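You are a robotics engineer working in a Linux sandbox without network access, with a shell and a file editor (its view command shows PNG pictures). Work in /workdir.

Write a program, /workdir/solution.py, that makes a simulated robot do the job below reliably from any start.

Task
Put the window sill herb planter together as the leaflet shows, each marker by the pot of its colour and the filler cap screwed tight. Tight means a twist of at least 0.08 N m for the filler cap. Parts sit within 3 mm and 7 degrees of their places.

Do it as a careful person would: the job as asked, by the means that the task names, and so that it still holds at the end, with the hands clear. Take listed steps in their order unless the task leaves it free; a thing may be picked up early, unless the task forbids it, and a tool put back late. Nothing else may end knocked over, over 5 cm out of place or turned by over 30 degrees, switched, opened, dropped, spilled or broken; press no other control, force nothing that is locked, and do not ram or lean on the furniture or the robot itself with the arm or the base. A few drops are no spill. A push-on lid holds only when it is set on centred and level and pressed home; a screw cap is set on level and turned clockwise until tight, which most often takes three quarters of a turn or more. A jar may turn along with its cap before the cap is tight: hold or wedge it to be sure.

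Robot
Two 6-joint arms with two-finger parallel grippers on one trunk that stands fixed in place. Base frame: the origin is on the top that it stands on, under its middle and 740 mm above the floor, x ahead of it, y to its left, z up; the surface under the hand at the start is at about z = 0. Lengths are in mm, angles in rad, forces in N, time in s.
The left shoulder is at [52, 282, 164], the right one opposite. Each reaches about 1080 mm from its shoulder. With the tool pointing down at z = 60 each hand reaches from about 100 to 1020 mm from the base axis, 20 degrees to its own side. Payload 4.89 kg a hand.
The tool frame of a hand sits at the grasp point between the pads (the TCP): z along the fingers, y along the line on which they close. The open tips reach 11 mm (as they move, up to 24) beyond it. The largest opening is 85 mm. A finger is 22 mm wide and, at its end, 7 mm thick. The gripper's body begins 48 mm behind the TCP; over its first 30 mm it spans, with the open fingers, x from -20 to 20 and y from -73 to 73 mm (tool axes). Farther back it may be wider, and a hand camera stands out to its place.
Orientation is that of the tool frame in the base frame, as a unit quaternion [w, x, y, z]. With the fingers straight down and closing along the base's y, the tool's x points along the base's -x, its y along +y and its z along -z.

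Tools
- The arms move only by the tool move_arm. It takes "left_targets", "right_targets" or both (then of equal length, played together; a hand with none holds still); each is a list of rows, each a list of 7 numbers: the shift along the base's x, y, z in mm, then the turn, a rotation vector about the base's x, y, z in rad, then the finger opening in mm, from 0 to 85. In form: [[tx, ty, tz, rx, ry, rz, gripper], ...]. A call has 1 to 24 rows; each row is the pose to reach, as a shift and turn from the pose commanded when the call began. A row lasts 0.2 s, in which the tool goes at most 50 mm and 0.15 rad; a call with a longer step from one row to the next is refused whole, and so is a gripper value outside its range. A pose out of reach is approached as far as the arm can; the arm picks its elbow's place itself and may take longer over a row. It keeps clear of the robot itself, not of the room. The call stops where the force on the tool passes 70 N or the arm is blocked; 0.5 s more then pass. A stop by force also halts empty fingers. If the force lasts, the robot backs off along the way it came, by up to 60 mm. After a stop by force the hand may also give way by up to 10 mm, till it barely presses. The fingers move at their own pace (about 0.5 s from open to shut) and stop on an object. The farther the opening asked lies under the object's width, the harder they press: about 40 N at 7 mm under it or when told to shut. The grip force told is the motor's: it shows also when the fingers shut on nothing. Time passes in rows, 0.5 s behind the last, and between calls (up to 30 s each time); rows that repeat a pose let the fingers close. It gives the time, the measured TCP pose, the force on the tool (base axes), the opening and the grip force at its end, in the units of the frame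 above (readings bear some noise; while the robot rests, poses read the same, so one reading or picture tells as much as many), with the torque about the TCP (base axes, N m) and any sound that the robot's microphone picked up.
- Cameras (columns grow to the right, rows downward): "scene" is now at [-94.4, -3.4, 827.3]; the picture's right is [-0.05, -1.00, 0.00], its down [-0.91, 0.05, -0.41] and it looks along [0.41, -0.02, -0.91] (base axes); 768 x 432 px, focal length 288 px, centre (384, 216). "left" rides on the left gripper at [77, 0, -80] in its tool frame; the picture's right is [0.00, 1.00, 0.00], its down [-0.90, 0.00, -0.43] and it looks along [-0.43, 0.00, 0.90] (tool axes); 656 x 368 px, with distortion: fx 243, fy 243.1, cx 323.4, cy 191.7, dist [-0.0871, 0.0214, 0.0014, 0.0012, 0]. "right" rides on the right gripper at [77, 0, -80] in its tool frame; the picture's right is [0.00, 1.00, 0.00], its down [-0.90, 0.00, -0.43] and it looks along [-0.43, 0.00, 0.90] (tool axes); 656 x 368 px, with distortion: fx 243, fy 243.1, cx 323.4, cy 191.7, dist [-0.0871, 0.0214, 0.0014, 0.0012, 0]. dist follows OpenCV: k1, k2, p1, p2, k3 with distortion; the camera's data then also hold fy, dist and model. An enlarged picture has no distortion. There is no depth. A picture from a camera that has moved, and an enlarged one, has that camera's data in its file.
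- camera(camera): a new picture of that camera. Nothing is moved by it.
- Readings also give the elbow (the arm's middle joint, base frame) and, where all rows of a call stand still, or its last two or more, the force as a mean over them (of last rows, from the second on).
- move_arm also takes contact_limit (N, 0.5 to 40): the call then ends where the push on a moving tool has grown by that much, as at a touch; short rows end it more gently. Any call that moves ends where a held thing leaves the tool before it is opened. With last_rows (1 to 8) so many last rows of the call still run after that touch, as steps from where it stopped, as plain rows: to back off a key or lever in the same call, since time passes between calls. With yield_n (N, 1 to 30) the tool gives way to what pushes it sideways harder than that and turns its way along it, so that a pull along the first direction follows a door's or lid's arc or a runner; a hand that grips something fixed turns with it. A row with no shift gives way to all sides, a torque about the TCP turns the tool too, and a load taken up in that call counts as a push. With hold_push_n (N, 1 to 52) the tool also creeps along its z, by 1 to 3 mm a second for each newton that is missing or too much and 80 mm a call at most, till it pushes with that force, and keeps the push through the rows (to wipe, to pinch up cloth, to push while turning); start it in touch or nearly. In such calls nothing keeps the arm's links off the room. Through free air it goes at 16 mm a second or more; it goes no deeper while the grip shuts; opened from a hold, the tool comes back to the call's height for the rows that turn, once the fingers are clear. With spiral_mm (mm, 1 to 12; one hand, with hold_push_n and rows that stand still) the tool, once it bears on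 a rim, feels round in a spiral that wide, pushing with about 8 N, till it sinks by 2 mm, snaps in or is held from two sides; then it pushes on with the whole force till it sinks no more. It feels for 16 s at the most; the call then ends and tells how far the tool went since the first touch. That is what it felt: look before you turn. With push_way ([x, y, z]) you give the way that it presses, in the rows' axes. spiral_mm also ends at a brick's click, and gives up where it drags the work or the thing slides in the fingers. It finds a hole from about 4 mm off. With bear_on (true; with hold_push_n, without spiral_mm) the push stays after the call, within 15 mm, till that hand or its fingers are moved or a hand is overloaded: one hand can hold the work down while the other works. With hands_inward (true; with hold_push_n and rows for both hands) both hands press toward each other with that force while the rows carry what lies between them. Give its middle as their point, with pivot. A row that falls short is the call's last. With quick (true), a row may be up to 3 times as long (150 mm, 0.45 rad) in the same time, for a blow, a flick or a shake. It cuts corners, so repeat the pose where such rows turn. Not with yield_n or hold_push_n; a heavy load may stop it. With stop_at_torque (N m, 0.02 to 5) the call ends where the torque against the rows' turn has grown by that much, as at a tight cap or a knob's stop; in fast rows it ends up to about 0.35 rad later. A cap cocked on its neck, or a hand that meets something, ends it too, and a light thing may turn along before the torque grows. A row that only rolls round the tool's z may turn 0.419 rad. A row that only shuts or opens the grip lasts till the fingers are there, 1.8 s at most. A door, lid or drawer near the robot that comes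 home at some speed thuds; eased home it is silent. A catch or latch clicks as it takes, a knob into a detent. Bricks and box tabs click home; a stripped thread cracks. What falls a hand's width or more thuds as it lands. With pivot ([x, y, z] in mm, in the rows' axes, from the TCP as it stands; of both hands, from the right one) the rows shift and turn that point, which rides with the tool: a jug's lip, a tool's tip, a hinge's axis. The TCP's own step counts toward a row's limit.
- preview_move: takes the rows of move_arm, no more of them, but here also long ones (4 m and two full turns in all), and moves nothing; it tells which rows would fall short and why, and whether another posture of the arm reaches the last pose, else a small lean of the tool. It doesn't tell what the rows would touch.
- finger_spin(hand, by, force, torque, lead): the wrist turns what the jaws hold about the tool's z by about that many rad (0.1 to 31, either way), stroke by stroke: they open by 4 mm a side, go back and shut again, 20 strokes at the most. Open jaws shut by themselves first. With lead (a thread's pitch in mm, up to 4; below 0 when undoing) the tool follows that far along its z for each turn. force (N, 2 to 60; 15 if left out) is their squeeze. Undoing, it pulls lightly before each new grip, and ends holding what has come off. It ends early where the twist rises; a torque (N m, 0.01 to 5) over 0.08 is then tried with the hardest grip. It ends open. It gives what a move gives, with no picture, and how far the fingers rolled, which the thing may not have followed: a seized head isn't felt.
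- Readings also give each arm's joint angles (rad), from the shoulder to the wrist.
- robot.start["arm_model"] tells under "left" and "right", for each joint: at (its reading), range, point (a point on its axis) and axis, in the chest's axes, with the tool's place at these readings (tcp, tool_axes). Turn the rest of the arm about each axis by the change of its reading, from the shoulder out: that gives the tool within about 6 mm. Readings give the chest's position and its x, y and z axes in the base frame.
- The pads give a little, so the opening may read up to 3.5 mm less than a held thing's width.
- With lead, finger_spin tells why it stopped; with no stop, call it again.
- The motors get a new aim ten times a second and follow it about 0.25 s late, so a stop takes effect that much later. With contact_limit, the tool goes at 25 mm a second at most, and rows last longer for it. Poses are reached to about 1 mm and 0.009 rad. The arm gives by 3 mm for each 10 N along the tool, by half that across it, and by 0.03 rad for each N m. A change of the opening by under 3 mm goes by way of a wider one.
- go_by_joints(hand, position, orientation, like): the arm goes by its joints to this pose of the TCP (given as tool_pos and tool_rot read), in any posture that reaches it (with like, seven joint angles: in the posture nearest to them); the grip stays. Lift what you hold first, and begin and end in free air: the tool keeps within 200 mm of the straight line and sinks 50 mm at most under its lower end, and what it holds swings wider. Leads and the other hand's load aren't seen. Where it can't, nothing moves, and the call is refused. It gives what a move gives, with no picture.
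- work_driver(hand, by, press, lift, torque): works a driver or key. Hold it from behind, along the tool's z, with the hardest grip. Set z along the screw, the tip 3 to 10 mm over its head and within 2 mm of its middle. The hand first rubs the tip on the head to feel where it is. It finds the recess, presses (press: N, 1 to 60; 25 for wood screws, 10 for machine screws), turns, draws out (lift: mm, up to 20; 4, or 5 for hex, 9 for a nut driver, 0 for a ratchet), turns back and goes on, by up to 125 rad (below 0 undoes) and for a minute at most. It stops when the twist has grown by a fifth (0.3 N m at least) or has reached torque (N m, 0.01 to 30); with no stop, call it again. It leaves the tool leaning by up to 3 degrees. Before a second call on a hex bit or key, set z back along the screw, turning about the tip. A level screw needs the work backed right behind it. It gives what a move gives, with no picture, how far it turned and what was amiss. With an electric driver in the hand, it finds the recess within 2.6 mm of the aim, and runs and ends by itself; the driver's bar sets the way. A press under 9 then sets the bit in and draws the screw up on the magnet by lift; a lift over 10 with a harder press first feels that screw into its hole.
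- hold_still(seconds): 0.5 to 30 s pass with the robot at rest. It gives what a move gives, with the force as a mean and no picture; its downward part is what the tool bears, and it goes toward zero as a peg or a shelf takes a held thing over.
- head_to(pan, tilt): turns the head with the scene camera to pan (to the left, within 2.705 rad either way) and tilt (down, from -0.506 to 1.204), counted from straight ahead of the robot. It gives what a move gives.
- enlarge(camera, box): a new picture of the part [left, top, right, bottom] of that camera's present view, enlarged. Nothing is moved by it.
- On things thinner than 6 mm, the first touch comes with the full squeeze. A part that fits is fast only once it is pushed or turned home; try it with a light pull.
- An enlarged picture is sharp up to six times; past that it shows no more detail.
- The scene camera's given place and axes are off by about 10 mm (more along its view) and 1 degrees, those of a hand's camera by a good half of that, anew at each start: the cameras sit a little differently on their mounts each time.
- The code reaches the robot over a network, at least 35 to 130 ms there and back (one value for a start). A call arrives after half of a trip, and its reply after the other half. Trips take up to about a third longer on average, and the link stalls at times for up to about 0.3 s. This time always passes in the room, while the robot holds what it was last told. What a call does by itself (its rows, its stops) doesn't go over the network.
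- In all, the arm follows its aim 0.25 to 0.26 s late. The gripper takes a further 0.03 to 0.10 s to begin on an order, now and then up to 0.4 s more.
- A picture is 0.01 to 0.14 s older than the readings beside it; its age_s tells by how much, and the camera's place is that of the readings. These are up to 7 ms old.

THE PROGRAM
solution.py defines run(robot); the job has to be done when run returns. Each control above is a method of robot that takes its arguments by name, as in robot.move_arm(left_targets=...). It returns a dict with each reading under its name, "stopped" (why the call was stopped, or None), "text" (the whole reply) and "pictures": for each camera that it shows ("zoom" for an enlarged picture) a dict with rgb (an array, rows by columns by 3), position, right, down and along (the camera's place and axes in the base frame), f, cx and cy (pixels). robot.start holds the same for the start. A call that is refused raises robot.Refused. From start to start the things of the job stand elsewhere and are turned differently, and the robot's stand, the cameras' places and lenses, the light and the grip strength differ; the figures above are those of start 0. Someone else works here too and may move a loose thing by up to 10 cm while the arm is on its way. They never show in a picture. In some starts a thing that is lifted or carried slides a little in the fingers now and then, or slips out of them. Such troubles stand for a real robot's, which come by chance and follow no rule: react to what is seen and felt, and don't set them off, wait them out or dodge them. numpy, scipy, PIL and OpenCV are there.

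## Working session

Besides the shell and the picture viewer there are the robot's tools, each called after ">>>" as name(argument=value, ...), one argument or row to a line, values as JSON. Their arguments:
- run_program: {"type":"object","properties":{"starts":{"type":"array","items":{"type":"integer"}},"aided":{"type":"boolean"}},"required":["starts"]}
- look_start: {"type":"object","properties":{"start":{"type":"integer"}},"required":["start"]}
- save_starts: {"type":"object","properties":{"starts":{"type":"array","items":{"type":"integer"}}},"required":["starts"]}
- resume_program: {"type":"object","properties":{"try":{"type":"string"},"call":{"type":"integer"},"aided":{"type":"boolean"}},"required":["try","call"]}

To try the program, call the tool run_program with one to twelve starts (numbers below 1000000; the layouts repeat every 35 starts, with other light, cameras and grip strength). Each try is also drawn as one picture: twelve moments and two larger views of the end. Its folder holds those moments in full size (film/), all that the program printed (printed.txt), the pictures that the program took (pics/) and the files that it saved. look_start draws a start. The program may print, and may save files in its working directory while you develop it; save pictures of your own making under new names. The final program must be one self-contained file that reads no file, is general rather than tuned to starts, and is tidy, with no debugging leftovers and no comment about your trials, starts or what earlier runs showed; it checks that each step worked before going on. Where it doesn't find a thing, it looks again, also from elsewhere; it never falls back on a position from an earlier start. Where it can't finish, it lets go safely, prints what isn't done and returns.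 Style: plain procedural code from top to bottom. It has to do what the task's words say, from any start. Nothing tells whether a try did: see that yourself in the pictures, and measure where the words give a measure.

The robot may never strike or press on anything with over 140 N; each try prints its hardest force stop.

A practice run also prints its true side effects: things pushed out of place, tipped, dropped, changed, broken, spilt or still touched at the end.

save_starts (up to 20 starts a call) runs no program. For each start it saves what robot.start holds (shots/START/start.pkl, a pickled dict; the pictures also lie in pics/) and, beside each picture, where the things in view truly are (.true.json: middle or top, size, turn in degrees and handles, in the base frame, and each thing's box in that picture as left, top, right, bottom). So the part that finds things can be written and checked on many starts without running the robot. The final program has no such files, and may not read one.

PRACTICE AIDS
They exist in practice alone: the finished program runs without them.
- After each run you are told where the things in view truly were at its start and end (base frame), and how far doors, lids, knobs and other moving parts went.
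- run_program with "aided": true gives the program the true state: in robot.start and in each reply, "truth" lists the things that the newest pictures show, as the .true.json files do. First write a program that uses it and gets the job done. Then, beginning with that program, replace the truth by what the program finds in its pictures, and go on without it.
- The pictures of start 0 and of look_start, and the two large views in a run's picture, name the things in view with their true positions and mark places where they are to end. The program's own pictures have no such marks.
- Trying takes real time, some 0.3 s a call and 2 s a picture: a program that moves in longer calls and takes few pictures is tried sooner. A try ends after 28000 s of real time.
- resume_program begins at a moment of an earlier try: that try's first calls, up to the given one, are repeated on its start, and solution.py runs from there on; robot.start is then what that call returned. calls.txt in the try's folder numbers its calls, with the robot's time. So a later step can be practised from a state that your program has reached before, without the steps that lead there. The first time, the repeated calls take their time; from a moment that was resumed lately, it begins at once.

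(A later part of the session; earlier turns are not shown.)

View /workdir/runs/037_start20/film.png

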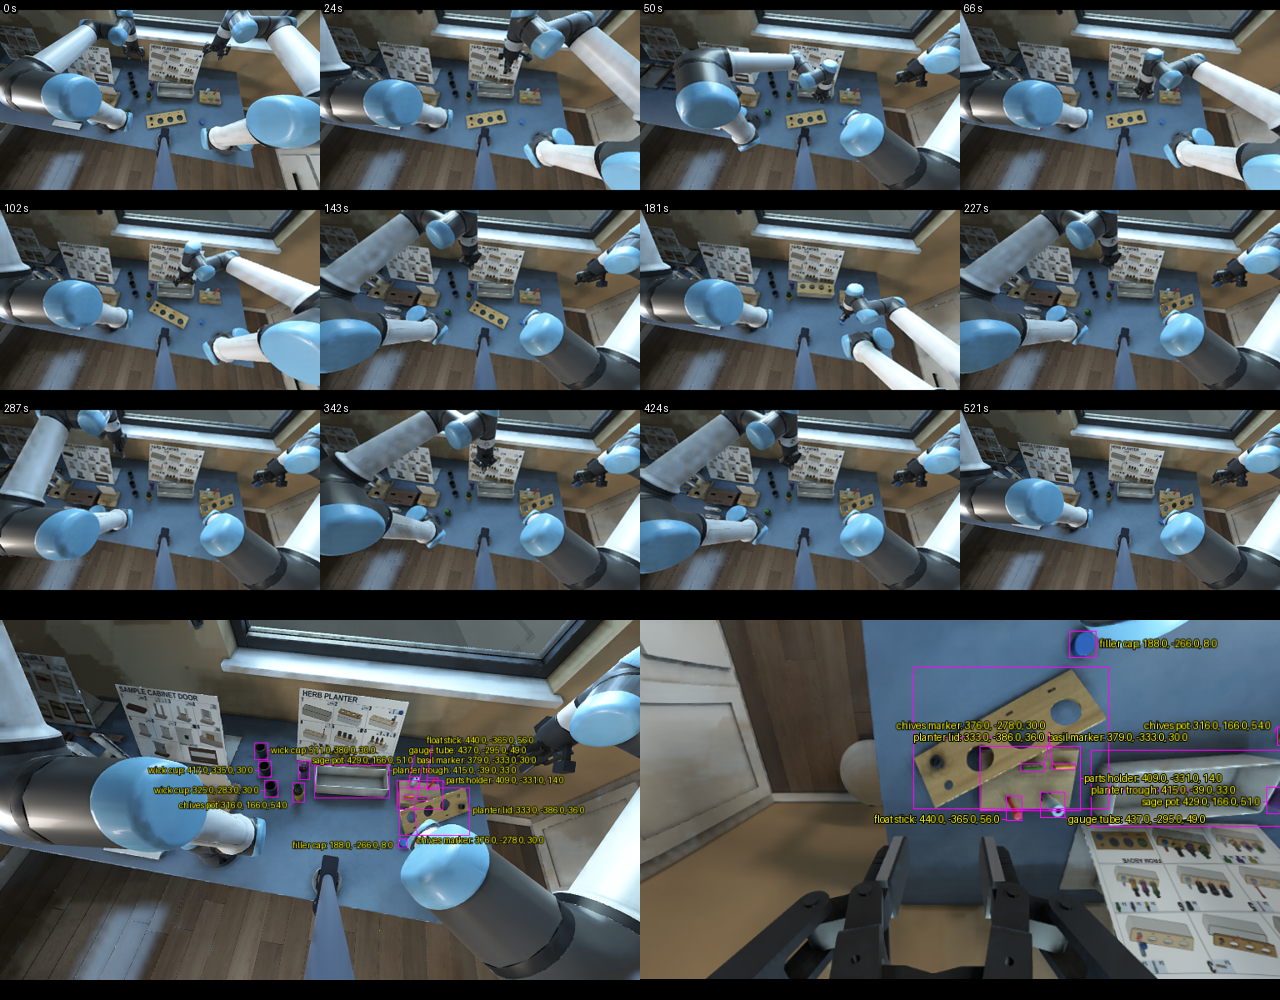

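```bash
cd /workdir; grep -h "hold cap" runs/0{1,2,3}*/dev.txt | sed 's/.*hold cap//' | cut -c1-130 | tail -70; cat show.py; sed -n 1,200p src/b_vision.py
```

```text
 [0.9] w 32.0 moved [ 0.9  0.3 -2.2] err [-0.   0.3] dfoot 0.5 tilt 0.4/2 true [374.0, -152.0, 121.0] # 25
 [0.98] w 31.6 moved [-0.1  0.1 -0. ] err [0.3 0.1] dfoot 0.0 tilt 0.3/0 true [371.0, -151.0, 125.0] # 18
 [0.98] w 31.6 moved [-0.5  0.1  0.1] err [0.5 0.2] dfoot -0.1 tilt 2.0/0 true [370.0, -153.0, 102.0] # 20
 [0.84] w 32.2 moved [-0.5 -0.1 -0.3] err [ 0.4 -0.1] dfoot -1.7 tilt 2.1/0 true [406.0, -139.0, 125.0] # 17
 [0.9] w 30.3 moved [-0.4 -0.  -0.1] err [ 0.9 -0.1] dfoot -0.4 tilt 1.7/0 true [371.0, -76.0, 123.0] # 25
 [0.65] w 30.8 moved [-0.1  0.2 -0.7] err [ 0.3 -0.1] dfoot -0.6 tilt 0.2/0 true [382.0, -120.0, 125.0] # 17
 [0.82] w 31.5 moved [-0.   0.   1.3] err [-0.2 -0.3] dfoot 0.6 tilt 1.5/0 true [373.0, -152.0, 126.0] # 19
 [0.79] w 31.9 moved [-0.1  0.1 -0.5] err [-0.8 -0.2] dfoot -0.5 tilt 0.1/0 true [326.0, -134.0, 124.0] # 19
 [0.92] w 30.3 moved [-0.2  0.2  2.1] err [0.9 0.5] dfoot -0.2 tilt 1.5/0 true [368.0, -74.0, 127.0] # 19
 [0.84] w 30.9 moved [-0.2  0.5  0.9] err [0.1 0.3] dfoot 0.5 tilt 1.3/1 true [406.0, -127.0, 125.0] # 19
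 [0.86] w 30.4 moved [ 0.1 -0.4  0.1] err [-1.2  0.4] dfoot -0.8 tilt 1.8/0 true [385.0, -66.0, 125.0] # 19
 [0.9] w 31.4 moved [-0.1 -0.1  0.9] err [-0.1 -0.4] dfoot 1.2 tilt 1.0/1 true [364.0, -44.0, 125.0] # 19
 [0.84] w 32.0 moved [-0.3 -0.4  0.1] err [-1.2 -0.7] dfoot -0.8 tilt 1.9/1 true [372.0, -127.0, 124.0] # 19
 [0.92] w 32.0 moved [-0.2 -0.7  0. ] err [-0.8 -1.2] dfoot -0.7 tilt 1.5/0 true [366.0, -137.0, 124.0] # 19
 [0.89] w 30.5 moved [ 0.1 -0.7  1.3] err [-0.3 -1.1] dfoot 1.0 tilt 1.1/0 true [374.0, -147.0, 125.0] # 19
 [0.78] w 31.1 moved [-0.6 -0.5 -0.1] err [-0.9 -0.1] dfoot -0.3 tilt 2.0/0 true [351.0, -175.0, 126.0] # 19
 [0.77] w 31.4 moved [-0.3  0.  -0.4] err [0.3 0.1] dfoot 0.1 tilt 0.9/0 true [369.0, -99.0, 122.0] # 19
 [0.93] w 31.7 moved [-0.3 -0.1  0.7] err [ 0.2 -0.2] dfoot -0.2 tilt 2.2/0 true [311.0, -112.0, 124.0] # 19
 [0.94] w 31.7 moved [-0.2 -0.1  0.4] err [-0.  -0.6] dfoot 0.1 tilt 1.4/0 true [407.0, -148.0, 124.0] # 36
 [0.79] w 31.5 moved [-0.5 -0.4  3.6] err [-0.5 -0.3] dfoot 3.1 tilt 2.8/0 true [408.0, -141.0, 124.0] # 19
 [0.84] w 31.5 moved [ 0.4 -0.3 -1.4] err [-0.3 -0.3] dfoot 2.9 tilt 1.3/3 true [406.0, -140.0, 121.0] # 21
 [0.89] w 31.4 moved [-0.3  0.8  0.5] err [-0.2  0.7] dfoot 0.6 tilt 0.8/0 true [367.0, -189.0, 124.0] # 19
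 [0.79] w 30.7 moved [-0.  -0.5  0.4] err [-0.4 -0.9] dfoot -0.4 tilt 1.5/0 true [326.0, -134.0, 126.0] # 19
 [0.76] w 32.0 moved [-0.7 -0.5  2.5] err [-0.3 -0.1] dfoot 2.2 tilt 0.2/0 true [407.0, -143.0, 126.0] # 19
 [0.85] w 31.5 moved [ 0.6  0.1 -1.4] err [0.7 1.1] dfoot -2.2 tilt 2.1/1 true [369.0, -118.0, 125.0] # 21
 [0.89] w 31.8 moved [-0.4  0.7 -0.1] err [0.5 0.9] dfoot -0.5 tilt 1.8/0 true [372.0, -76.0, 126.0] # 19
 [0.74] w 32.2 moved [-0.3 -0.8  3.3] err [-0.6 -0.1] dfoot 3.2 tilt 1.1/0 true [390.0, -182.0, 124.0] # 19
 [0.91] w 31.9 moved [-0.2 -0.2  0.5] err [-0.5 -0.8] dfoot -0.4 tilt 1.4/0 true [371.0, -151.0, 125.0] # 19
 [0.71] w 30.6 moved [-0.3 -0.5  0.4] err [-0.2 -0.7] dfoot 0.7 tilt 1.6/1 true [381.0, -120.0, 125.0] # 19
 [0.88] w 31.1 moved [-0.2 -0.6 -0.5] err [ 0.6 -1. ] dfoot -1.1 tilt 1.5/1 true [407.0, -128.0, 124.0] # 25
 [0.83] w 31.8 moved [ 0.6  0.  -1. ] err [0.7 0.6] dfoot -0.6 tilt 1.1/0 true [363.0, -116.0, 122.0] # 20
 [0.93] w 31.5 moved [-0.3 -0.3  0.5] err [ 0.3 -0.1] dfoot 0.2 tilt 2.0/1 true [418.0, -131.0, 124.0] # 20
 [0.85] w 31.0 moved [-0.1 -0.5  0.3] err [-0.9  0.3] dfoot 0.3 tilt 0.3/0 true [385.0, -65.0, 124.0] # 25
 [0.94] w 31.9 moved [-0.2 -0.3  1.2] err [-1.2 -0.4] dfoot 0.5 tilt 1.6/1 true [366.0, -135.0, 123.0] # 34
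 [0.88] w 31.8 moved [-0.5  0.  -1.8] err [ 1.3 -0.6] dfoot -2.0 tilt 2.1/0 true [372.0, -151.0, 124.0] # 20
 [0.9, 0.94] w 30.2 moved [2.3 0.6 0.7] err [3.2 1.1] dfoot -3.9 tilt 2.3/0 true [369.0, -77.0, 126.0] # 20
 [0.83] w 30.7 moved [-0.2  0.4  0.6] err [-0.8  0.5] dfoot 0.2 tilt 1.2/0 true [409.0, -127.0, 125.0] # 20
 [0.95] w 30.6 moved [-0.2 -0.9  1.2] err [-0.7 -0.3] dfoot 0.9 tilt 1.6/0 true [371.0, -128.0, 123.0] # 40
 [0.83] w 30.6 moved [-0.2 -0.2  0.4] err [ 0.6 -0. ] dfoot 0.4 tilt 1.0/1 true [372.0, -58.0, 123.0] # 20
 [0.96] w 31.5 moved [-0.3  0.3  0.1] err [0.1 0.4] dfoot 0.0 tilt 1.6/1 true [363.0, -45.0, 126.0] # 20
 [0.89] w 31.8 moved [-0.4  0.4  0.1] err [-0.4  0.7] dfoot -0.7 tilt 1.9/0 true [371.0, -126.0, 124.0] # 20
 [0.86] w 32.0 moved [-0.5 -0.3  0.2] err [ 0.6 -0.1] dfoot -0.4 tilt 2.7/0 true [362.0, -137.0, 123.0] # 20
 [0.82, 0.82] w 30.2 moved [ 2.  -0.2  0.3] err [1.6 0. ] dfoot -4.2 tilt 0.9/1 true [377.0, -146.0, 129.0] # 20
 [0.8] w 31.1 moved [-0.4  0.2 -2. ] err [0.1 0.3] dfoot -2.3 tilt 0.2/0 true [351.0, -175.0, 126.0] # 20
 [0.69, 0.72, 0.61, 0.2, 0.23, 0.71, 0.71, 0.61, 0.69] w 31.6 moved [-0.3 -0.6 -0. ] err [-0.5 -0.4] dfoot 0.2 tilt 2.1/0 true [36
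 [0.86] w 31.7 moved [-0.4 -0.2 -0.4] err [ 0.7 -0.7] dfoot -1.1 tilt 2.0/0 true [311.0, -112.0, 125.0] # 20
 [0.96] w 31.3 moved [-0.3  0.6  0.3] err [-1.2  0.2] dfoot -0.3 tilt 2.1/0 true [406.0, -149.0, 125.0] # 20
 [0.86] w 32.0 moved [0.3 0.1 1. ] err [1.  0.1] dfoot 0.5 tilt 1.9/0 true [408.0, -141.0, 124.0] # 23
 [0.84] w 31.4 moved [-0.1  0.2  0.6] err [-0.1 -0.2] dfoot 0.4 tilt 0.4/0 true [367.0, -113.0, 125.0] # 20
 [0.93] w 31.1 moved [-0.3 -0.5  0.2] err [ 0.6 -0.9] dfoot -0.2 tilt 1.5/0 true [368.0, -190.0, 121.0] # 20
 [0.83] w 32.2 moved [-0.2  0.1  0.1] err [ 1. -0.] dfoot -1.2 tilt 1.4/1 true [372.0, -152.0, 125.0] # 20
 [0.9] w 32.2 moved [-0.1  0.3  0.2] err [ 0.8 -0.1] dfoot 1.3 tilt 1.5/3 true [371.0, -152.0, 123.0] # 39
 [0.91] w 30.7 moved [-0.2  0.2 -0.2] err [0.8 0.5] dfoot -1.0 tilt 1.3/0 true [370.0, -75.0, 123.0] # 34
 [0.84] w 30.8 moved [-0.2  0.3  0.3] err [-0.8  0.4] dfoot -0.1 tilt 1.3/1 true [407.0, -126.0, 125.0] # 20
 [0.56, 0.56, 0.55, 0.27, 0.16, 0.1, 0.59, 0.32, 0.55, 0.55, 0.56, 0.56] w 30.4 moved [-0.6  0.1 -1. ] err [ 2.1 -0.3] dfoot -1.4 
 [0.92] w 31.8 moved [-0.2 -0.5 -0.1] err [-1.6 -1. ] dfoot 0.1 tilt 1.5/0 true [366.0, -136.0, 123.0] # 20
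 [0.77] w 31.5 moved [ 0.1 -0.1 -0.4] err [-0.9 -0.6] dfoot 0.2 tilt 1.3/0 true [328.0, -135.0, 124.0] # 20
 [0.92] w 30.7 moved [-0.2  0.4 -0.5] err [ 1.3 -0.2] dfoot -1.3 tilt 1.2/0 true [372.0, -79.0, 120.0] # 20
 [0.94] w 31.6 moved [-0.2 -0.5  0.7] err [-1.1 -0.7] dfoot 0.1 tilt 1.1/1 true [365.0, -136.0, 124.0] # 20
 [0.92] w 32.2 moved [-0.4  0.5 -0.4] err [-0.4  0.4] dfoot -0.2 tilt 1.8/3 true [422.0, -131.0, 123.0] # 32
 [0.8] w 30.8 moved [-0.1  0.1 -0.6] err [-0.5  0.6] dfoot -0.6 tilt 1.2/0 true [386.0, -65.0, 124.0] # 40
 [0.85] w 31.6 moved [-0.1 -0.9  2. ] err [-2.1  1. ] dfoot -0.8 tilt 11.3/0 true [406.0, -152.0, 124.0] # 20
 [0.88] w 31.6 moved [-0.4  0.1  0.6] err [-1.9  0.2] dfoot 7.2 tilt 0.5/11 true [406.0, -151.0, 122.0] # 22
 [0.81] w 31.1 moved [-0.5 -0.4  0.4] err [-1.3 -0.5] dfoot 0.7 tilt 0.4/0 true [406.0, -151.0, 125.0] # 22
 [0.85] w 30.7 moved [-0.3  1.   0.6] err [-1.2  1.1] dfoot 0.6 tilt 1.2/0 true [409.0, -127.0, 124.0] # 22
 [0.83] w 31.6 moved [-0.  -0.9  2.1] err [-1.3  0.1] dfoot -0.9 tilt 11.6/0 true [406.0, -153.0, 124.0] # 36
 [0.87] w 31.6 moved [-0.3 -0.   1.6] err [-1.2  0.6] dfoot 8.1 tilt 0.6/11 true [408.0, -152.0, 122.0] # 38
 [0.91] w 30.5 moved [ 0.1 -0.1 -1.7] err [-1.  -0.1] dfoot 0.7 tilt 1.4/0 true [407.0, -152.0, 121.0] # 40
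 [0.84] w 30.5 moved [ 0.4 -0.6  2.4] err [-0.3  0.2] dfoot 3.8 tilt 0.3/1 true [248.0, 422.0, 123.0] # 78
 [0.76] w 31.9 moved [-0.  -0.1  0.5] err [0.3 0.3] dfoot 0.6 tilt 0.7/0 true [405.0, -152.0, 124.0] # 24
"""python3 show.py RUN id id ... : overlays of logged fits"""
from off import *
def load(run):
    d=pickle.load(open(f'/workdir/runs/{run}/dev.pkl','rb')); now.gain=d['gain']; now.mount=d['mount']; now.calibrated=set(HANDS); now.unknown=d['unknown']; return d
def shot_of(d,i):
    s=dict(d['pics'][i]); s['rgb']=cv2.imdecode(s['png'],1).astype(np.float32)*now.gain[s['hand']]; return s
def setup(d,f):
    now.parts=[dict(p,carrier=None) for p in f['parts']]; return now.parts[f['index']], shot_of(d,f['shot'])
if __name__=='__main__':
    ims=[]
    for a in sys.argv[1:]:
        if '_' in a: d=load(a); continue
        fs=[f for f in d['fits'] if f['shot']==int(a)]
        if fs:
            part,s=setup(d,fs[0]); part['pose']=part['pose'] if part['pose'] is not None else fs[0]['init']; im=draw(s,[part])
        else: im=np.ascontiguousarray(np.clip(shot_of(d,int(a))['rgb']*1.15,0,255).astype(np.uint8)[...,::-1])
        cv2.putText(im,a,(4,16),0,.6,(255,255,255),2); ims.append(im)
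    mont(ims,'/workdir/v/m.png',min(3,len(ims)),520)


# ---------------------------------------------------------------- pictures

TABLE_COLOUR = np.array([74.0, 101.0, 132.0])
VIEW_SIZE, SMALLEST_VIEW = np.array([656, 368]), np.array([110, 70])


def tone(rgb, name):
    """How much each pixel, balanced on the table's colour, is of the named kind (about 0 to 1)."""
    red, green, blue = (rgb[..., channel] + 5 for channel in range(3))
    warm, cool = np.log(red / green), np.log(blue / green)
    if name == "bright":
        return red / 200
    if name == "glossy":
        return blue / 200
    if name == "lit":
        return np.log(green) / 2
    if name == "black":
        return ramp(blue, 55, 25)
    if name == "dark":
        return ramp(blue, 130, 40)
    if name == "white":
        return ramp(red, 50, 90) * ramp(warm, -0.24, -0.14) * ramp(cool, -0.22, -0.12) * ramp(cool, 0.22, 0.12)
    if name == "wood":
        return ramp(warm - cool, -0.1, 0.25) * ramp(red, 40, 80)
    if name == "tan":
        return ramp(warm - cool, -0.5, 0.6)
    if name == "pale":
        return ramp(cool - warm, -0.2, 0.25)
    if name == "mint":
        return ramp(cool, 0.22, 0.1) * ramp(warm, -0.06, -0.14) * ramp(green, 100, 135)
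    if name == "bluish":
        return ramp(cool - warm, -0.3, 1.2)
    if name == "blue":
        return ramp(cool - warm, 0.2, 1.2)
    if name == "red":
        return ramp(warm, 0.2, 0.5) * ramp(cool, 0.45, 0.25)
    if name == "green":
        return ramp(warm, -0.15, -0.4) * ramp(cool, 0.05, -0.25)
    if name == "purple":
        return ramp(warm, -0.22, 0.0) * ramp(cool, 0.15, 0.38)
    if name == "yellow":
        return ramp(cool + warm, -0.25, -0.55) * ramp(warm, -0.35, -0.15) * ramp(cool, -0.3, -0.55)
    if name == "yellowish":
        return ramp(cool, 0.0, -0.9) * ramp(warm, -0.35, -0.15)
    if name == "table":
        return ramp(warm, -0.14, -0.22) * ramp(warm, -0.6, -0.5) * ramp(cool, 0.1, 0.17) * ramp(cool, 0.5, 0.42)
    raise ValueError(name)


def camera_frame(picture):
    axes, _, back = np.linalg.svd(np.column_stack([picture["right"], picture["down"], picture["along"]]))
    frame = pose_at(*picture["position"])
    frame[:3, :3] = axes @ back
    return frame


def new_shot(hand, picture, tool_pose, opening):
    return dict(hand=hand, frame=camera_frame(picture), f=picture["f"], tool=tool_pose, opening=opening,
                centre=np.array([picture["cx"], picture["cy"]]) - 0.5,
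                rgb=(picture["rgb"] * now.gain.get(hand, 1)).astype(np.float32))


def balance(shots):
    """Tints a camera's shots so that the table has its usual colour; gives the gain that does so."""
    spots = np.array([[x, y, 0] for x in range(0, 480, 6) for y in range(-400, 400, 6)])
    views = [(shot, project(shot, spots)) for shot in shots]
    colours = np.vstack([sample(shot["rgb"], pixels[lookup(free_view(shot), pixels)]) for shot, pixels in views])
    colours = colours[colours.max(axis=1) < 248] + 5
    bluish = np.log(colours[:, 2] / colours[:, 0])
    gain = TABLE_COLOUR / (np.median(colours[abs(bluish - np.percentile(bluish, 75)) < 0.12], axis=0) - 5)
    for shot in shots:
        shot["rgb"] *= gain
    return gain


def eye(shot):
    return shot["frame"] @ now.mount[shot["hand"]]


def project(shot, points):
    seen = apply(inverse(eye(shot)), points)
    return shot["f"] * seen[..., :2] / np.maximum(seen[..., 2:], 5) + shot["centre"]


def sample(image, pixels):
    grid = pixels.astype(np.float32).reshape(-1, pixels.shape[-2] if pixels.ndim > 2 else 1, 2)
    values = cv2.remap(image, grid, None, cv2.INTER_LINEAR, borderMode=cv2.BORDER_REPLICATE)
    return values.reshape(pixels.shape[:-1] + image.shape[2:])


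def lookup(mask, pixels):
    """The mask at these pixels; False outside of the picture."""
    column, row = np.moveaxis(np.rint(pixels).astype(int), -1, 0)
    inside = (column >= 0) & (column < mask.shape[1]) & (row >= 0) & (row < mask.shape[0])
    return inside & (mask[row * inside, column * inside] > 0)


def paint(mask, shot, points, value, rim=0):
    """Fills the outline of a convex piece, widened by rim pixels."""
    outline = cv2.convexHull(np.rint(project(shot, points).clip(-9000, 9000)).astype(np.int32))
    cv2.fillConvexPoly(mask, outline, value)
    if rim >= 1:
        cv2.polylines(mask, [outline], True, value, int(2 * rim))
    return mask


def free_view(shot):
    """Where the hand's own fingers leave the view free."""
    mask = np.ones(shot["rgb"].shape[:2], np.uint8)
    slack = np.array([[-1, 0, -1], [1, 0, 1]]) if shot["hand"] in now.calibrated else np.array([[-7], [7]])
    for box in hand_boxes(shot["opening"] + 1)[:9]:
        paint(mask, shot, apply(shot["tool"], box_corners(box + slack)), 0)
    return mask


# ---------------------------------------------------------------- fitting a shape to pictures

def silhouette(part, shot):
    """Points on the part's silhouette, and the way out of it in the picture."""
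    solids = pieces(part)
    outlines = [project(shot, solid) for solid in solids]
    hulls = [cv2.convexHull(pixels.astype(np.float32), returnPoints=False).ravel() for pixels in outlines]
    points, ways = [], []
    for index in range(len(shape_of(part)["body"])):
        solid, pixels, hull = solids[index], outlines[index], hulls[index]
        others = [outlines[k][hulls[k]].astype(np.float32) for k in range(len(solids)) if k != index]
        sides = pixels[np.roll(hull, -1)] - pixels[hull]
        lengths = np.linalg.norm(sides, axis=1)
        count = 64 if np.ptp(solid, axis=0).max() < 150 else 160
        along = (np.arange(count) + 0.5) / count * lengths.sum()
        side = np.searchsorted(np.cumsum(lengths), along)
        share = (np.cumsum(lengths)[side] - along) / lengths[side]
        spots = solid[hull[side]] * share[:, None] + solid[np.roll(hull, -1)[side]] * (1 - share[:, None])
        outward = sides[side, ::-1] * [1, -1] / lengths[side, None]
        bare = [all(cv2.pointPolygonTest(other, tuple(pixel), False) < 0 for other in others)
                for pixel in project(shot, spots) + outward * 0.5]
        points.append(spots[bare])
        ways.append(outward[bare])
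    return np.vstack(points), np.vstack(ways)


def sharp_edges(part, shot):
    """Points on the part's sharp edges, and the way off the material in the picture."""
    edges, pose = shape_of(part)["edges"][0], part["pose"]
    points = apply(pose, edges[:, :3])
    pixels = project(shot, points)
    along = project(shot, apply(pose, edges[:, :3] + np.cross(edges[:, 3:], [0, 0, 0.1]))) - pixels
    outward = along[:, ::-1] * [1, -1] / (np.linalg.norm(along, axis=1, keepdims=True) + 1e-9)
    facing = (eye(shot)[:3, 3] - points) @ pose[:3, 2] > 15
    return points[facing], outward[facing]


def cover(part, shot):
    """For each pixel, the height of what stands before the part there."""
    top = np.where(free_view(shot) > 0, -1000, 1000).astype(np.float32)
    solids = [solid for other in now.parts if other is not part.get("self", part) and other["pose"] is not None
              for solid in pieces(other)]
    for solid in solids:
        height = solid[:, 2].max()
        if height < eye(shot)[2, 3] - 20:
            top = np.maximum(top, paint(np.full_like(top, -1000), shot, solid, height))
    return top


def measure_edges(part, shot, top, reach):
    """Seeks the picture's edges within reach of the shape's.

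    Gives the shape's points, the normals of the planes through the camera and the edges found,
    each point's distance from its plane in mm and in pixels, and how many points were in view."""
    shape, camera = shape_of(part), eye(shot)
    groups = [(*silhouette(part, shot), shape["colour"])] if shape["body"] else []
    if "edges" in shape:
        groups.append((*sharp_edges(part, shot), shape["edges"][1]))
    found, in_view = [], 0
    for points, outward, colour in groups:
        pixels = project(shot, points)
        shown = lookup(np.ones_like(top[6:, 6:]), pixels - 3)
        if shown.any():
            shown &= sample(top, pixels) < points[:, 2] + 3
        if not shown.any():
            continue
        points, outward, pixels = points[shown], outward[shown], pixels[shown]
        in_view += len(points)
        scale = shot["f"] / np.median(apply(inverse(camera), points)[:, 2])
        span = max(reach * scale, 2.5)
        step = max(span / 14, 0.4)
        half = max(2, round(max(1.2, 0.3 * scale) / step))
        offsets = np.arange(-round(span / step) - 2 * half, round(span / step) + 2 * half + 1) * step
        profile = sample(shot["rgb"], pixels[:, None] + outward[:, None] * offsets[:, None])
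        level = tone(profile, colour)
        fall = level[:, :-4 * half] + level[:, half:-3 * half] - level[:, 3 * half:-half] - level[:, 4 * half:]
        inner = np.arange(2 * half, len(offsets) - 2 * half)
        change = sum(np.linalg.norm(profile[:, inner - k] - profile[:, inner + k], axis=2) for k in range(1, half + 1))
        strength = change * np.sqrt(np.maximum(fall, 0))
        rows, best = np.arange(len(points)), strength[:, 1:-1].argmax(axis=1) + 1
        before, peak, after = (strength[rows, best + k] for k in (-1, 0, 1))
        real = (peak >= np.maximum(before, after)) & (fall[rows, best] > 0.2)
        offset = offsets[best + 2 * half] + step * 0.5 * (before - after) / np.minimum(before - 2 * peak + after, -1e-6)
```

```bash
cd /workdir; sed -n 200,370p src/b_vision.py; grep -v preview runs/037_start20/dev.txt | sed -n '50,58p' | cut -c1-420
```

```text
        offset = offsets[best + 2 * half] + step * 0.5 * (before - after) / np.minimum(before - 2 * peak + after, -1e-6)
        line = np.column_stack([outward * shot["f"], -((pixels - shot["centre"]) * outward).sum(axis=1) - offset])
        normals = line / np.linalg.norm(line, axis=1, keepdims=True) @ camera[:3, :3].T
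        miss = ((points - camera[:3, 3]) * normals).sum(axis=1)
        found.append(np.column_stack([points, normals, miss, offset])[real])
    found = np.vstack(found + [np.zeros((0, 8))])
    return found[:, :3], found[:, 3:6], found[:, 6], found[:, 7], in_view


def sensitivity(points, normals, frame):
    """How the points' distances change with a small twist in the frame."""
    return np.hstack([normals @ frame[:3, :3], np.cross(points - frame[:3, 3], normals) @ frame[:3, :3]])


def robust_step(rows, miss, spread, so_far, scale, trust=500.0):
    """The step that best removes the misses, where each unknown is likely to stay within its spread."""
    step, prior = np.zeros(len(spread)), 1 / (np.asarray(spread) + 1e-6) ** 2
    for _ in range(5):
        weighted = rows.T * trust / max(len(miss), 1) / (1 + ((miss + rows @ step) / scale) ** 2)
        step = -np.linalg.solve(weighted @ rows + np.diag(prior), weighted @ miss + prior * so_far)
    return step


def fit(part, shots, spread, frame=None, reach=10, start=None):
    """The pose in which the part matches the shots best, and the share of its outline that agrees.

    The spread tells how freely it may shift and turn along the axes of the frame. A seventh
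    unknown lets blur widen the whole outline, so that this is not taken for nearness."""
    trial = dict(part, self=part.get("self", part), pose=part["pose"] if start is None else start)
    frame = pose_at(*trial["pose"][:3, 3]) if frame is None else frame
    covers, so_far = [cover(trial, shot) for shot in shots], np.zeros(7)
    for span in [r for r in (18, 14, 10, 7, 5, 3.5, 2.5) if r <= reach] + [1.8, 1.2, 1.2]:
        found = [measure_edges(trial, shot, top, span) for shot, top in zip(shots, covers)]
        points, normals, miss, pixels = (np.concatenate([f[k] for f in found]) for k in range(4))
        rows = np.column_stack([sensitivity(points, normals, frame), np.ones(len(miss))])
        step = robust_step(rows, miss + so_far[6], [*spread, 0.3], so_far, max(span / 5, 0.3))
        trial["pose"] = frame @ twist(step[:6]) @ inverse(frame) @ trial["pose"]
        frame, so_far = frame @ twist(step[:6]), so_far + step
    agree = np.sum((abs(miss) < 0.7) | (abs(pixels) < 1))
    return trial["pose"], agree / max(sum(f[4] for f in found), 40)


def best_fit(part, shot, spread, frame=None, reach=10):
    """The best of several fits that seek ever farther from the expected pose."""
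    best = fit(part, [shot], spread, frame, 1)
    for span in (3.5, 7, 14):
        if span <= reach and best[1] < 0.9:
            pose = fit(part, [shot], spread, frame, span)[0]
            moved = None if frame is None else pose @ inverse(part["pose"]) @ frame
            pose, quality = fit(part, [shot], spread, moved, 2.5, pose)
            best = (pose, quality) if quality > best[1] + 0.03 else best
    return best


def best_attitude(part, shots):
    """The pose that matches the shots best, of all in which the part may stand, lean or lie near its present one."""
    best, to_middle = (part["pose"], 0), pose_at(*-middle_of(dict(part, pose=np.eye(4))))
    turns = [pose_at(yaw=yaw) @ twist([0, 0, 0, tilt, 0, 0]) for tilt in (0.1, 0.55, 1.0, 1.45) for yaw in YAWS[::2]]
    for reach in (18, 10):
        middle = pose_at(*middle_of(dict(part, pose=best[0])))
        starts = [best[0]] + [middle @ turn @ to_middle for turn in turns]
        fits = [fit(part, shots, [10, 10, 10, 0.3, 0.3, 0.3], middle, reach, start) for start in starts]
        best = max(fits, key=lambda result: result[1])
    return best


def fit_mount(hand, lid, shots):
    """Finds how the camera sits on its hand, along with the lid's place, from views out of several sides."""
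    spread = [9, 9, 0, 0, 0, 0.1] + [6] * 3 + [0.02] * 3 + [0.5]
    views = [fit(lid, [shot], [20, 20, 8, 0.02, 0.02, 0.1], reach=14)[0] for shot in shots]
    so_far = np.zeros(13)
    anchors = [apply(inverse(eye(shot)) @ view, LID_EDGES[::5, :3]) for shot, view in zip(shots, views)]
    for span in (0, 0, 0, 3.5, 2.5, 1.8, 1.2, 1.2):
        rows, misses = [], []
        for shot, anchor in zip(shots, anchors):
            if span:
                points, normals, miss = measure_edges(lid, shot, cover(lid, shot), span)[:3]
            else:
                points = np.tile(apply(lid["pose"], LID_EDGES[::5, :3]), (2, 1))
                normals = np.vstack([np.cross(anchor, axis) for axis in np.eye(3)[:2]]) @ eye(shot)[:3, :3].T
                normals /= np.linalg.norm(normals, axis=1, keepdims=True)
                miss = ((points - eye(shot)[:3, 3]) * normals).sum(axis=1)
            blur = apply(inverse(eye(shot)), points)[:, 2:] / shot["f"] * (span > 0)
            rows.append(np.hstack([sensitivity(points, normals, lid["pose"]),
                                   -sensitivity(points, normals, eye(shot)), blur]))
            misses.append(miss + blur[:, 0] * so_far[12])
        scale = max(span / 6, 0.25) if span else 5
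        step = robust_step(np.vstack(rows), np.concatenate(misses), spread, so_far, scale, trust=5000)
        so_far += step
        lid["pose"] = lid["pose"] @ twist(step[:6])
        now.mount[hand] = now.mount[hand] @ twist(step[6:12])
    return min(fit(lid, [shot], np.zeros(6), reach=1)[1] for shot in shots)


# ---------------------------------------------------------------- searching the table

CELL, MAP_X, MAP_Y = 3.0, np.arange(-90, 720, 3.0), np.arange(-600, 690, 3.0)
MAP = np.stack(np.meshgrid(MAP_X, MAP_Y, indexing="ij"), axis=-1)
ROOM_X, ROOM_Y, ROOM_Z = np.arange(-200, 851, 10), np.arange(-700, 751, 10), np.arange(10, 281, 10)


def overhead(shots, colour, z, hidden):
    """A map of how much the shots show of the colour at height z, leaving out the hidden parts."""
    total, weights = np.zeros(MAP.shape[:2]), np.zeros(MAP.shape[:2])
    spots = np.dstack([MAP, np.full(MAP.shape[:2], z)])
    for shot in shots:
        level = tone(shot["rgb"], colour).astype(np.float32)
        for part in hidden:
            for solid in pieces(part):
                paint(level, shot, solid, 0.4 if colour == "blue" else 0, rim=2)
        pixels, ray = project(shot, spots), eye(shot)[:3, 3] - spots
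        weight = lookup(free_view(shot), pixels) * (ray[..., 2] / np.linalg.norm(ray, axis=2)) ** 4
        total += weight * sample(level, pixels)
        weights += weight
    return (total / (weights + 0.05)).astype(np.float32)


def stencil(kind, attitude):
    """Weights that favour the part's plan and the lack of its colour around it."""
    size = 2 * int(np.ptp(skin(dict(kind=kind, pose=attitude))[:, :2], axis=0).max() * 0.55 / CELL + 8) + 1
    inside = np.zeros((size, size), np.uint8)
    for solid in SHAPES[kind]["body"] or SHAPES[kind]["extra"]:
        plan = apply(attitude, solid)[:, 1::-1] / CELL + size // 2
        cv2.fillConvexPoly(inside, cv2.convexHull(np.rint(plan * 16).astype(np.int32)), 1, shift=4)
    if kind == "cup" and attitude[2, 2] > 0.9:
        inside = cv2.erode(inside, cv2.getStructuringElement(cv2.MORPH_ELLIPSE, (5, 5)))
    around = cv2.dilate(inside, cv2.getStructuringElement(cv2.MORPH_ELLIPSE, (11, 11))) - inside
    weights = inside / inside.sum() - around / around.sum()
    if kind == "lid":
        holes = np.zeros_like(inside)
        for x in HERB_X.values():
            middle = apply(attitude, [x, POT_Y, 0])[1::-1] / CELL + size // 2
            cv2.circle(holes, tuple(np.rint(middle).astype(int).tolist()), round(20 / CELL), 1, -1)
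        weights = weights / 2 + (inside - holes) / (inside - holes).sum() / 2 - holes / holes.sum() / 2
    return weights.astype(np.float32)


def candidates(part, shots, attitudes, colour, z, support=None, count=5):
    """The likeliest poses of the part on the table or on top of the support, each with its score."""
    hidden = [other for other in now.parts if other is not part and other["pose"] is not None
              and other is not support and (support is None or other["kind"] != "trough")]
    level = overhead(shots, colour, z, hidden)
    best, choice = np.full(level.shape, -1, np.float32), np.zeros(level.shape, int)
    for index, attitude in enumerate(attitudes):
        score = cv2.filter2D(level, -1, stencil(part["kind"], attitude), borderType=cv2.BORDER_CONSTANT)
        choice[score > best] = index
        best = np.maximum(best, score)
    if support is not None:
        plan = apply(inverse(support["pose"]), np.dstack([MAP, np.zeros(level.shape)]))[..., :2]
        best[(abs(plan) > own_skin(support)[:, :2].max(axis=0)).any(axis=2)] = -1
    found = []
    for _ in range(count):
        cell = np.unravel_index(best.argmax(), best.shape)
        found.append((best[cell], shifted(attitudes[choice[cell]], *MAP[cell])))
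        best[np.linalg.norm(MAP - MAP[cell], axis=2) < 45] = -1
    return found


def carve(shots):
    """The height up to which the shots leave room for something unknown, in cells of 10 mm."""
    spots = np.stack(np.meshgrid(ROOM_X, ROOM_Y, ROOM_Z, indexing="ij"), axis=-1).astype(np.float32)
    filled = np.ones(spots.shape[:3], bool)
    for shot in shots:
        clear = (tone(cv2.blur(shot["rgb"], (3, 3)), "table") > 0.4).astype(np.uint8)
        for part in now.parts:
            for solid in pieces(part) if part["pose"] is not None else []:
                paint(clear, shot, solid, 1, rim=5)
        clear = cv2.morphologyEx(clear, cv2.MORPH_OPEN, np.ones((4, 4), np.uint8))
        filled &= ~lookup(clear * free_view(shot), project(shot, spots))
    return (np.cumprod(filled, axis=2) * ROOM_Z).max(axis=2).astype(np.float32)
[93 178s] INSTALL cap
[93 178s]  plan cap [ 184.5 -267.2    0. ] right (0, 0, 10) yaw 51 lean 0.26
[95 181s]   look r cap OK [0.91] moved [-0.3 -2.7 -0. ] err [-0.8 -1. ] dfoot -0.0 tilt 0.0/0 true [185.0, -269.0, 8.0] # 34
[97 182s]   look r cap OK [0.89] moved [ 0.1 -0.1 -0. ] err [-0.7 -1. ] dfoot -0.0 tilt 0.0/0 true [185.0, -269.0, 8.0] # 35
[99 183s]     move_arm r {'contact_limit': 5} [ 186.1 -265.7   28.3] w 48.0 F [1.0, 0.0, 0.7] [] 
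[102 188s]   gripped 31.6 20.6
[104 192s]   hold cap [0.83] w 31.6 moved [-0.  -0.9  2.1] err [-1.3  0.1] dfoot -0.9 tilt 11.6/0 true [406.0, -153.0, 124.0] # 36
[105 192s]   look r lid OK [0.99] moved [0.5 0.  0. ] err [ 0.3 -1. ] dfoot -0.0 dyaw -0.1 tilt 0.0/0 true [414.0, -37.0, 72.0] # 37
[105 192s]   goal [ 412.6 -157.1  101.6] yaw -40
```

```bash
cd /workdir; python3 show.py 037_start20 36 38 40 037_start3520 24 2>&1 | tail -3; grep -l "tilt 11.3/0" runs/*/dev.txt; grep -v preview runs/033_start20/dev.txt | grep -A16 "INSTALL cap" | cut -c1-330 | head -30
```

```text
runs/029_start20/dev.txt
[54 104s] INSTALL cap
[54 104s]  plan cap [ 185.  -268.6    0. ] right (0, 0, 10) yaw 50 lean 0.26
[56 108s]   look r cap OK [0.93] moved [-0.9 -1.3 -0. ] err [-0.9 -0.9] dfoot -0.0 tilt 0.0/0 true [185.0, -269.0, 8.0] # 20
[58 109s]   look r cap OK [0.88] moved [-0.1  0.2 -0. ] err [-1.  -0.7] dfoot -0.0 tilt 0.0/0 true [185.0, -269.0, 8.0] # 21
[59 109s]     move_arm r {'contact_limit': 5} [ 186.  -266.8   27.9] w 48.1 F [0.5, 0.0, -0.2] [] 
[61 113s]   gripped 31.6 20.7
[63 117s]   hold cap [0.81] w 31.1 moved [-0.5 -0.4  0.4] err [-1.3 -0.5] dfoot 0.7 tilt 0.4/0 true [406.0, -151.0, 125.0] # 22
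[64 117s]   look r lid OK [0.97] moved [0.3 0.2 0. ] err [-0.1 -0.1] dfoot -0.0 dyaw -0.1 tilt 0.0/0 true [414.0, -37.0, 72.0] # 23
[64 117s]   goal [ 408.6 -153.1  105.5] yaw -40
[66 118s]     move_arm r {'contact_limit': 4} [ 408.2 -153.2  115.1] w 31.1 F [-0.6, -1.0, -0.5] [] 
[67 120s]     move_arm r {'contact_limit': 4} [ 408.9 -153.   106. ] w 31.1 F [0.5, -0.6, 0.4] [] TOUCH
[71 127s]   look r lid OK [0.9] moved [ 0.7  0.  -0. ] err [-0.3 -0.1] dfoot -0.0 dyaw 0.0 tilt 0.0/0 true [415.0, -37.0, 72.0] # 24
[72 127s]   look r cap OK [0.99] moved [-0.  -0.2 -0.4] err [-0.4 -0.3] dfoot -0.5 tilt 0.4/0 true [407.0, -151.0, 86.0] # 25
[72 127s] SCREW
[75 133s]   look l lid OK [0.88] moved [-0.2  0.8 -0. ] err [-0.6  0.7] dfoot -0.0 dyaw 0.2 tilt 0.0/0 true [415.0, -37.0, 72.0] # 26
[77 134s]     move_arm l {'contact_limit': 3} [379.5  97.8  95.9] w 0.0 F [0.4, 0.5, 0.1] [] TOUCH
[78 136s]     move_arm l {'hold_push_n': 12, 'bear_on': True} [379.5  97.8  95.8] w 0.0 F [-3.4, 2.3, 11.2] [] 
```

View /workdir/v/m.png

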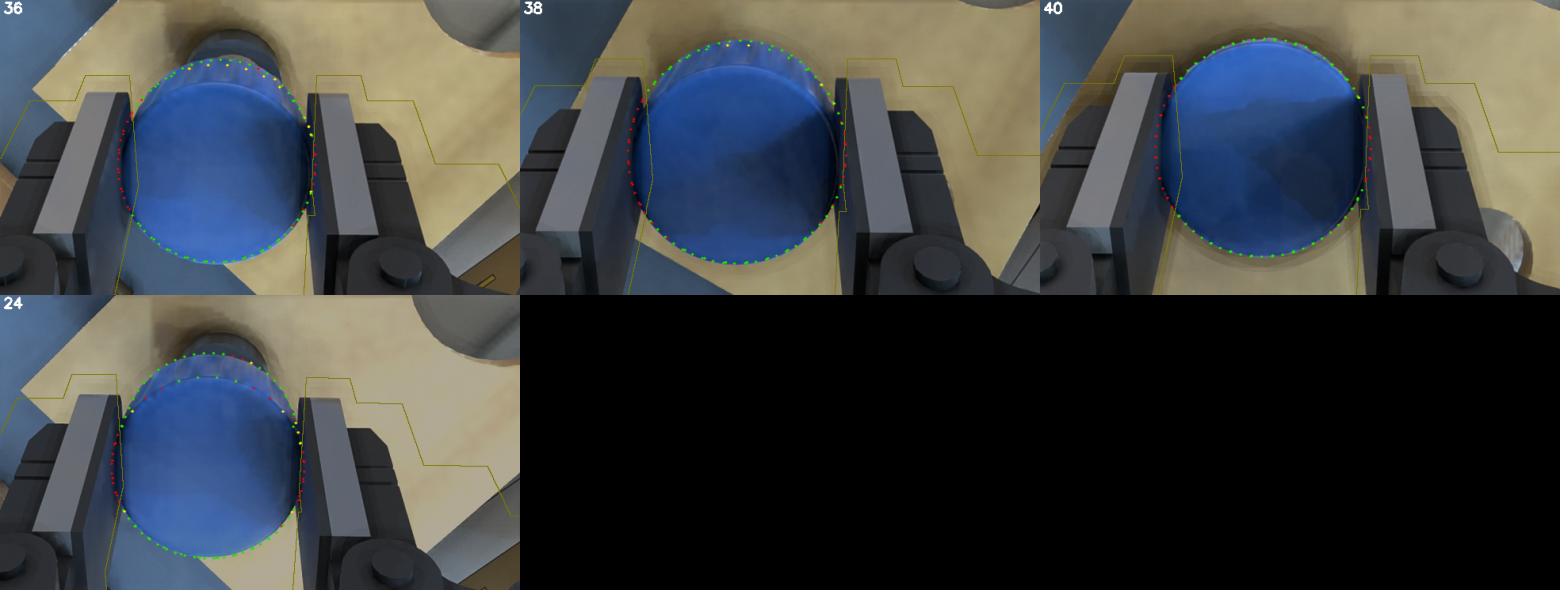

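```bash
cd /workdir; cat off.py | head -50; ls runs/*/dev.pkl | wc -l; grep -h "SAY cap" runs/0[123]*/dev.txt | sed 's/.*SAY//' | sort | uniq -c; grep -c "" /dev/null; for f in runs/0[23]*/dev.txt; do awk '/INSTALL cap/{p=1} /SCREW/{p=0} p&&/spiral/{print FILENAME": "substr($0,1,12) substr($0,75,330)}' $f; done; du -sh runs; df -h . | tail -1
```

```text
import sys,pickle,json,time
exec(open('/workdir/src/a_shapes.py').read()+open('/workdir/src/b_vision.py').read())
np.set_printoptions(suppress=True,linewidth=200,precision=2)
from mont import mont
def reset():
    now.gain={}; now.mount={h:np.eye(4) for h in HANDS}; now.calibrated=set(); now.parts=[]
def old_shots(run,width=None):
    out=[]
    for s in pickle.load(open(f'/workdir/runs/{run}/shots.pkl','rb')):
        if s['hand']=='scene': continue
        T=pose_at(*s['pose'][0]); T[:3,:3]=s['pose'][1]
        sh=new_shot(s['hand'],s['pic'],T,width or 0); sh['tag']=s['tag']; sh['truth']=s.get('truth'); out.append(sh)
    return out
def start_truth(n):
    d={}
    for c in('scene','left','right'):
        j=json.load(open(f'/workdir/shots/{n}/pics/000_{c}.true.json')); j=j if isinstance(j,list) else j['things']
        for t in j: d[(t['name'],tuple(t['centre']))]=t
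    return list(d.values())
NAME={'trough':'planter trough','lid':'planter lid','holder':'parts holder','cap':'filler cap','tube':'gauge tube','stick':'float stick','cup':'wick cup'}
def err(kind,pose,truth):
    ts=[t for t in truth if t['name']==NAME.get(kind,kind)]
    if not ts: return 'no truth'
    t=min(ts,key=lambda t:np.hypot(*(np.array(t['centre'][:2])-pose[:2,3])))
    return np.r_[pose[:2,3]-t['centre'][:2], np.degrees(wrap(yaw_of(pose)-np.radians(t['yaw']))) if kind in('lid','trough','holder') or 'marker' in kind else 0].round(1)
def draw(shot,parts,scale=1,span=2.5):
    im=np.ascontiguousarray(np.clip(shot['rgb']*1.15,0,255).astype(np.uint8)[...,::-1])
    fv=free_view(shot); im[cv2.morphologyEx(fv,cv2.MORPH_GRADIENT,np.ones((2,2)))>0]=(0,120,120)
    im=cv2.resize(im,None,fx=scale,fy=scale,interpolation=cv2.INTER_CUBIC)
    for p in parts:
        pts,n,miss,px,nv=measure_edges(p,shot,cover(p,shot),span)
        sh=shape_of(p)
        al=np.vstack(([silhouette(p,shot)[0]] if sh['body'] else [])+([sharp_edges(p,shot)[0]] if 'edges' in sh else []))
        for q in project(shot,al): cv2.circle(im,tuple(np.clip((q+.5)*scale*16-8,-1e6,1e6).astype(int).tolist()),12,(0,0,255),-1,cv2.LINE_AA,4)
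        for q,m,x in zip(project(shot,pts),miss,px):
            cv2.circle(im,tuple(((q+.5)*scale*16-8).astype(int).tolist()),16,(0,255,0) if abs(m)<.7 or abs(x)<1 else (0,255,255),-1,cv2.LINE_AA,4)
    return im
65
      1  cap top 88.16364791498327 44.53449037354479
      2  cap: set on the rim
      3  cap: the cap did not come tight
      2  cap: the cap is no longer where it was seen
      3  cap: the cap left the fingers
      1  cap: the cap stands proud of its place
      6  cap: the left arm finds no way
      3  cap: the lid is no longer where it was seen
     10  cap: the lid was not found
0
runs/020_start19/dev.txt: [69 118s]   , 0, -1]} [ 390.6 -185.5  105. ] w 32.2 F [0.3, 1.3, -0.2] ['the right tool went since the first touch: [-3.2, 1.1, -0.6]', 'stopped in row 3 (right hand): it sank and bears again, or is held from two sides; the commanded pose is now the measured one'] 
runs/023_start5/dev.txt: [68 116s]   , 0, -1]} [ 401.6 -126.8  106.6] w 30.7 F [-1.3, 0.9, 0.0] ['the right tool went since the first touch: [-1.4, 0.0, -5.3]', 'stopped in row 3 (right hand): it sank and bears again, or is held from two sides; the commanded pose is now the measured one'] 
runs/023_start8/dev.txt: [117 216s]  0, 0, -1]} [ 370.4 -125.4  104. ] w 30.6 F [0.1, 0.1, 0.8] ['the right tool went since the first touch: [-1.0, 0.1, -5.8]', 'stopped in row 3 (right hand): it sank and bears again, or is held from two sides; the commanded pose is now the measured one'] 
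runs/024_start47/dev.txt: [74 123s]   , 0, -1]} [366.8 -97.9 105. ] w 31.6 F [0.3, 0.3, 0.8] ['the right tool went since the first touch: [-1.3, 0.0, -5.7]', 'stopped in row 3 (right hand): it sank and bears again, or is held from two sides; the commanded pose is now the measured one'] 
runs/024_start49/dev.txt: [68 111s]   , 0, -1]} [ 406.5 -149.2  105.5] w 30.3 F [-1.7, 0.1, 0.2] ['the right tool went since the first touch: [0.6, -0.5, -5.5]', 'stopped in row 3 (right hand): it sank and bears again, or is held from two sides; the commanded pose is now the measured one'] 
runs/025_start5/dev.txt: [124 210s]  0, 0, -1]} [ 398.8 -127.4  101.8] w 30.4 F [-0.7, -0.2, 0.9] ['the right tool went since the first touch: [0.1, -1.9, -5.6]', 'stopped in row 3 (right hand): it sank and bears again, or is held from two sides; the commanded pose is now the measured one'] 
runs/027_start2/dev.txt: [412 710s]  0, 0, -1]} [381.7 -76.5  97. ] w 34.2 F [-0.5, 0.4, 1.3] ['the right tool went since the first touch: [0.0, -0.4, -16.8]', 'stopped in row 3 (right hand): it sank and bears again, or is held from two sides; the commanded pose is now the measured one'] 
runs/027_start2/dev.txt: [461 766s]  0, 0, -1]} [323.4  61.8 102.5] w 34.0 F [-0.5, -0.1, 1.3] ['the right tool went since the first touch: [1.1, -2.2, 0.2]', 'stopped in row 3 (right hand): it sank and bears again, or is held from two sides; the commanded pose is now the measured one'] 
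runs/033_start5/dev.txt: [75 127s]   , 0, -1]} [ 400.2 -136.9  105.4] w 30.4 F [7.3, 6.1, 7.8] ['the right tool went since the first touch: [-4.0, -9.7, -0.1]'] 
runs/037_start20/dev.txt: [116 203s]  0, 0, -1]} [ 412.3 -159.5  102.9] w 30.5 F [-0.6, 0.3, 0.6] ['the right tool went since the first touch: [1.0, -1.4, -0.8]', 'stopped in row 3 (right hand): it sank and bears again, or is held from two sides; the commanded pose is now the measured one'] 
2.0G	runs
/dev/vda        252G  3.5G   78G   5% /
```

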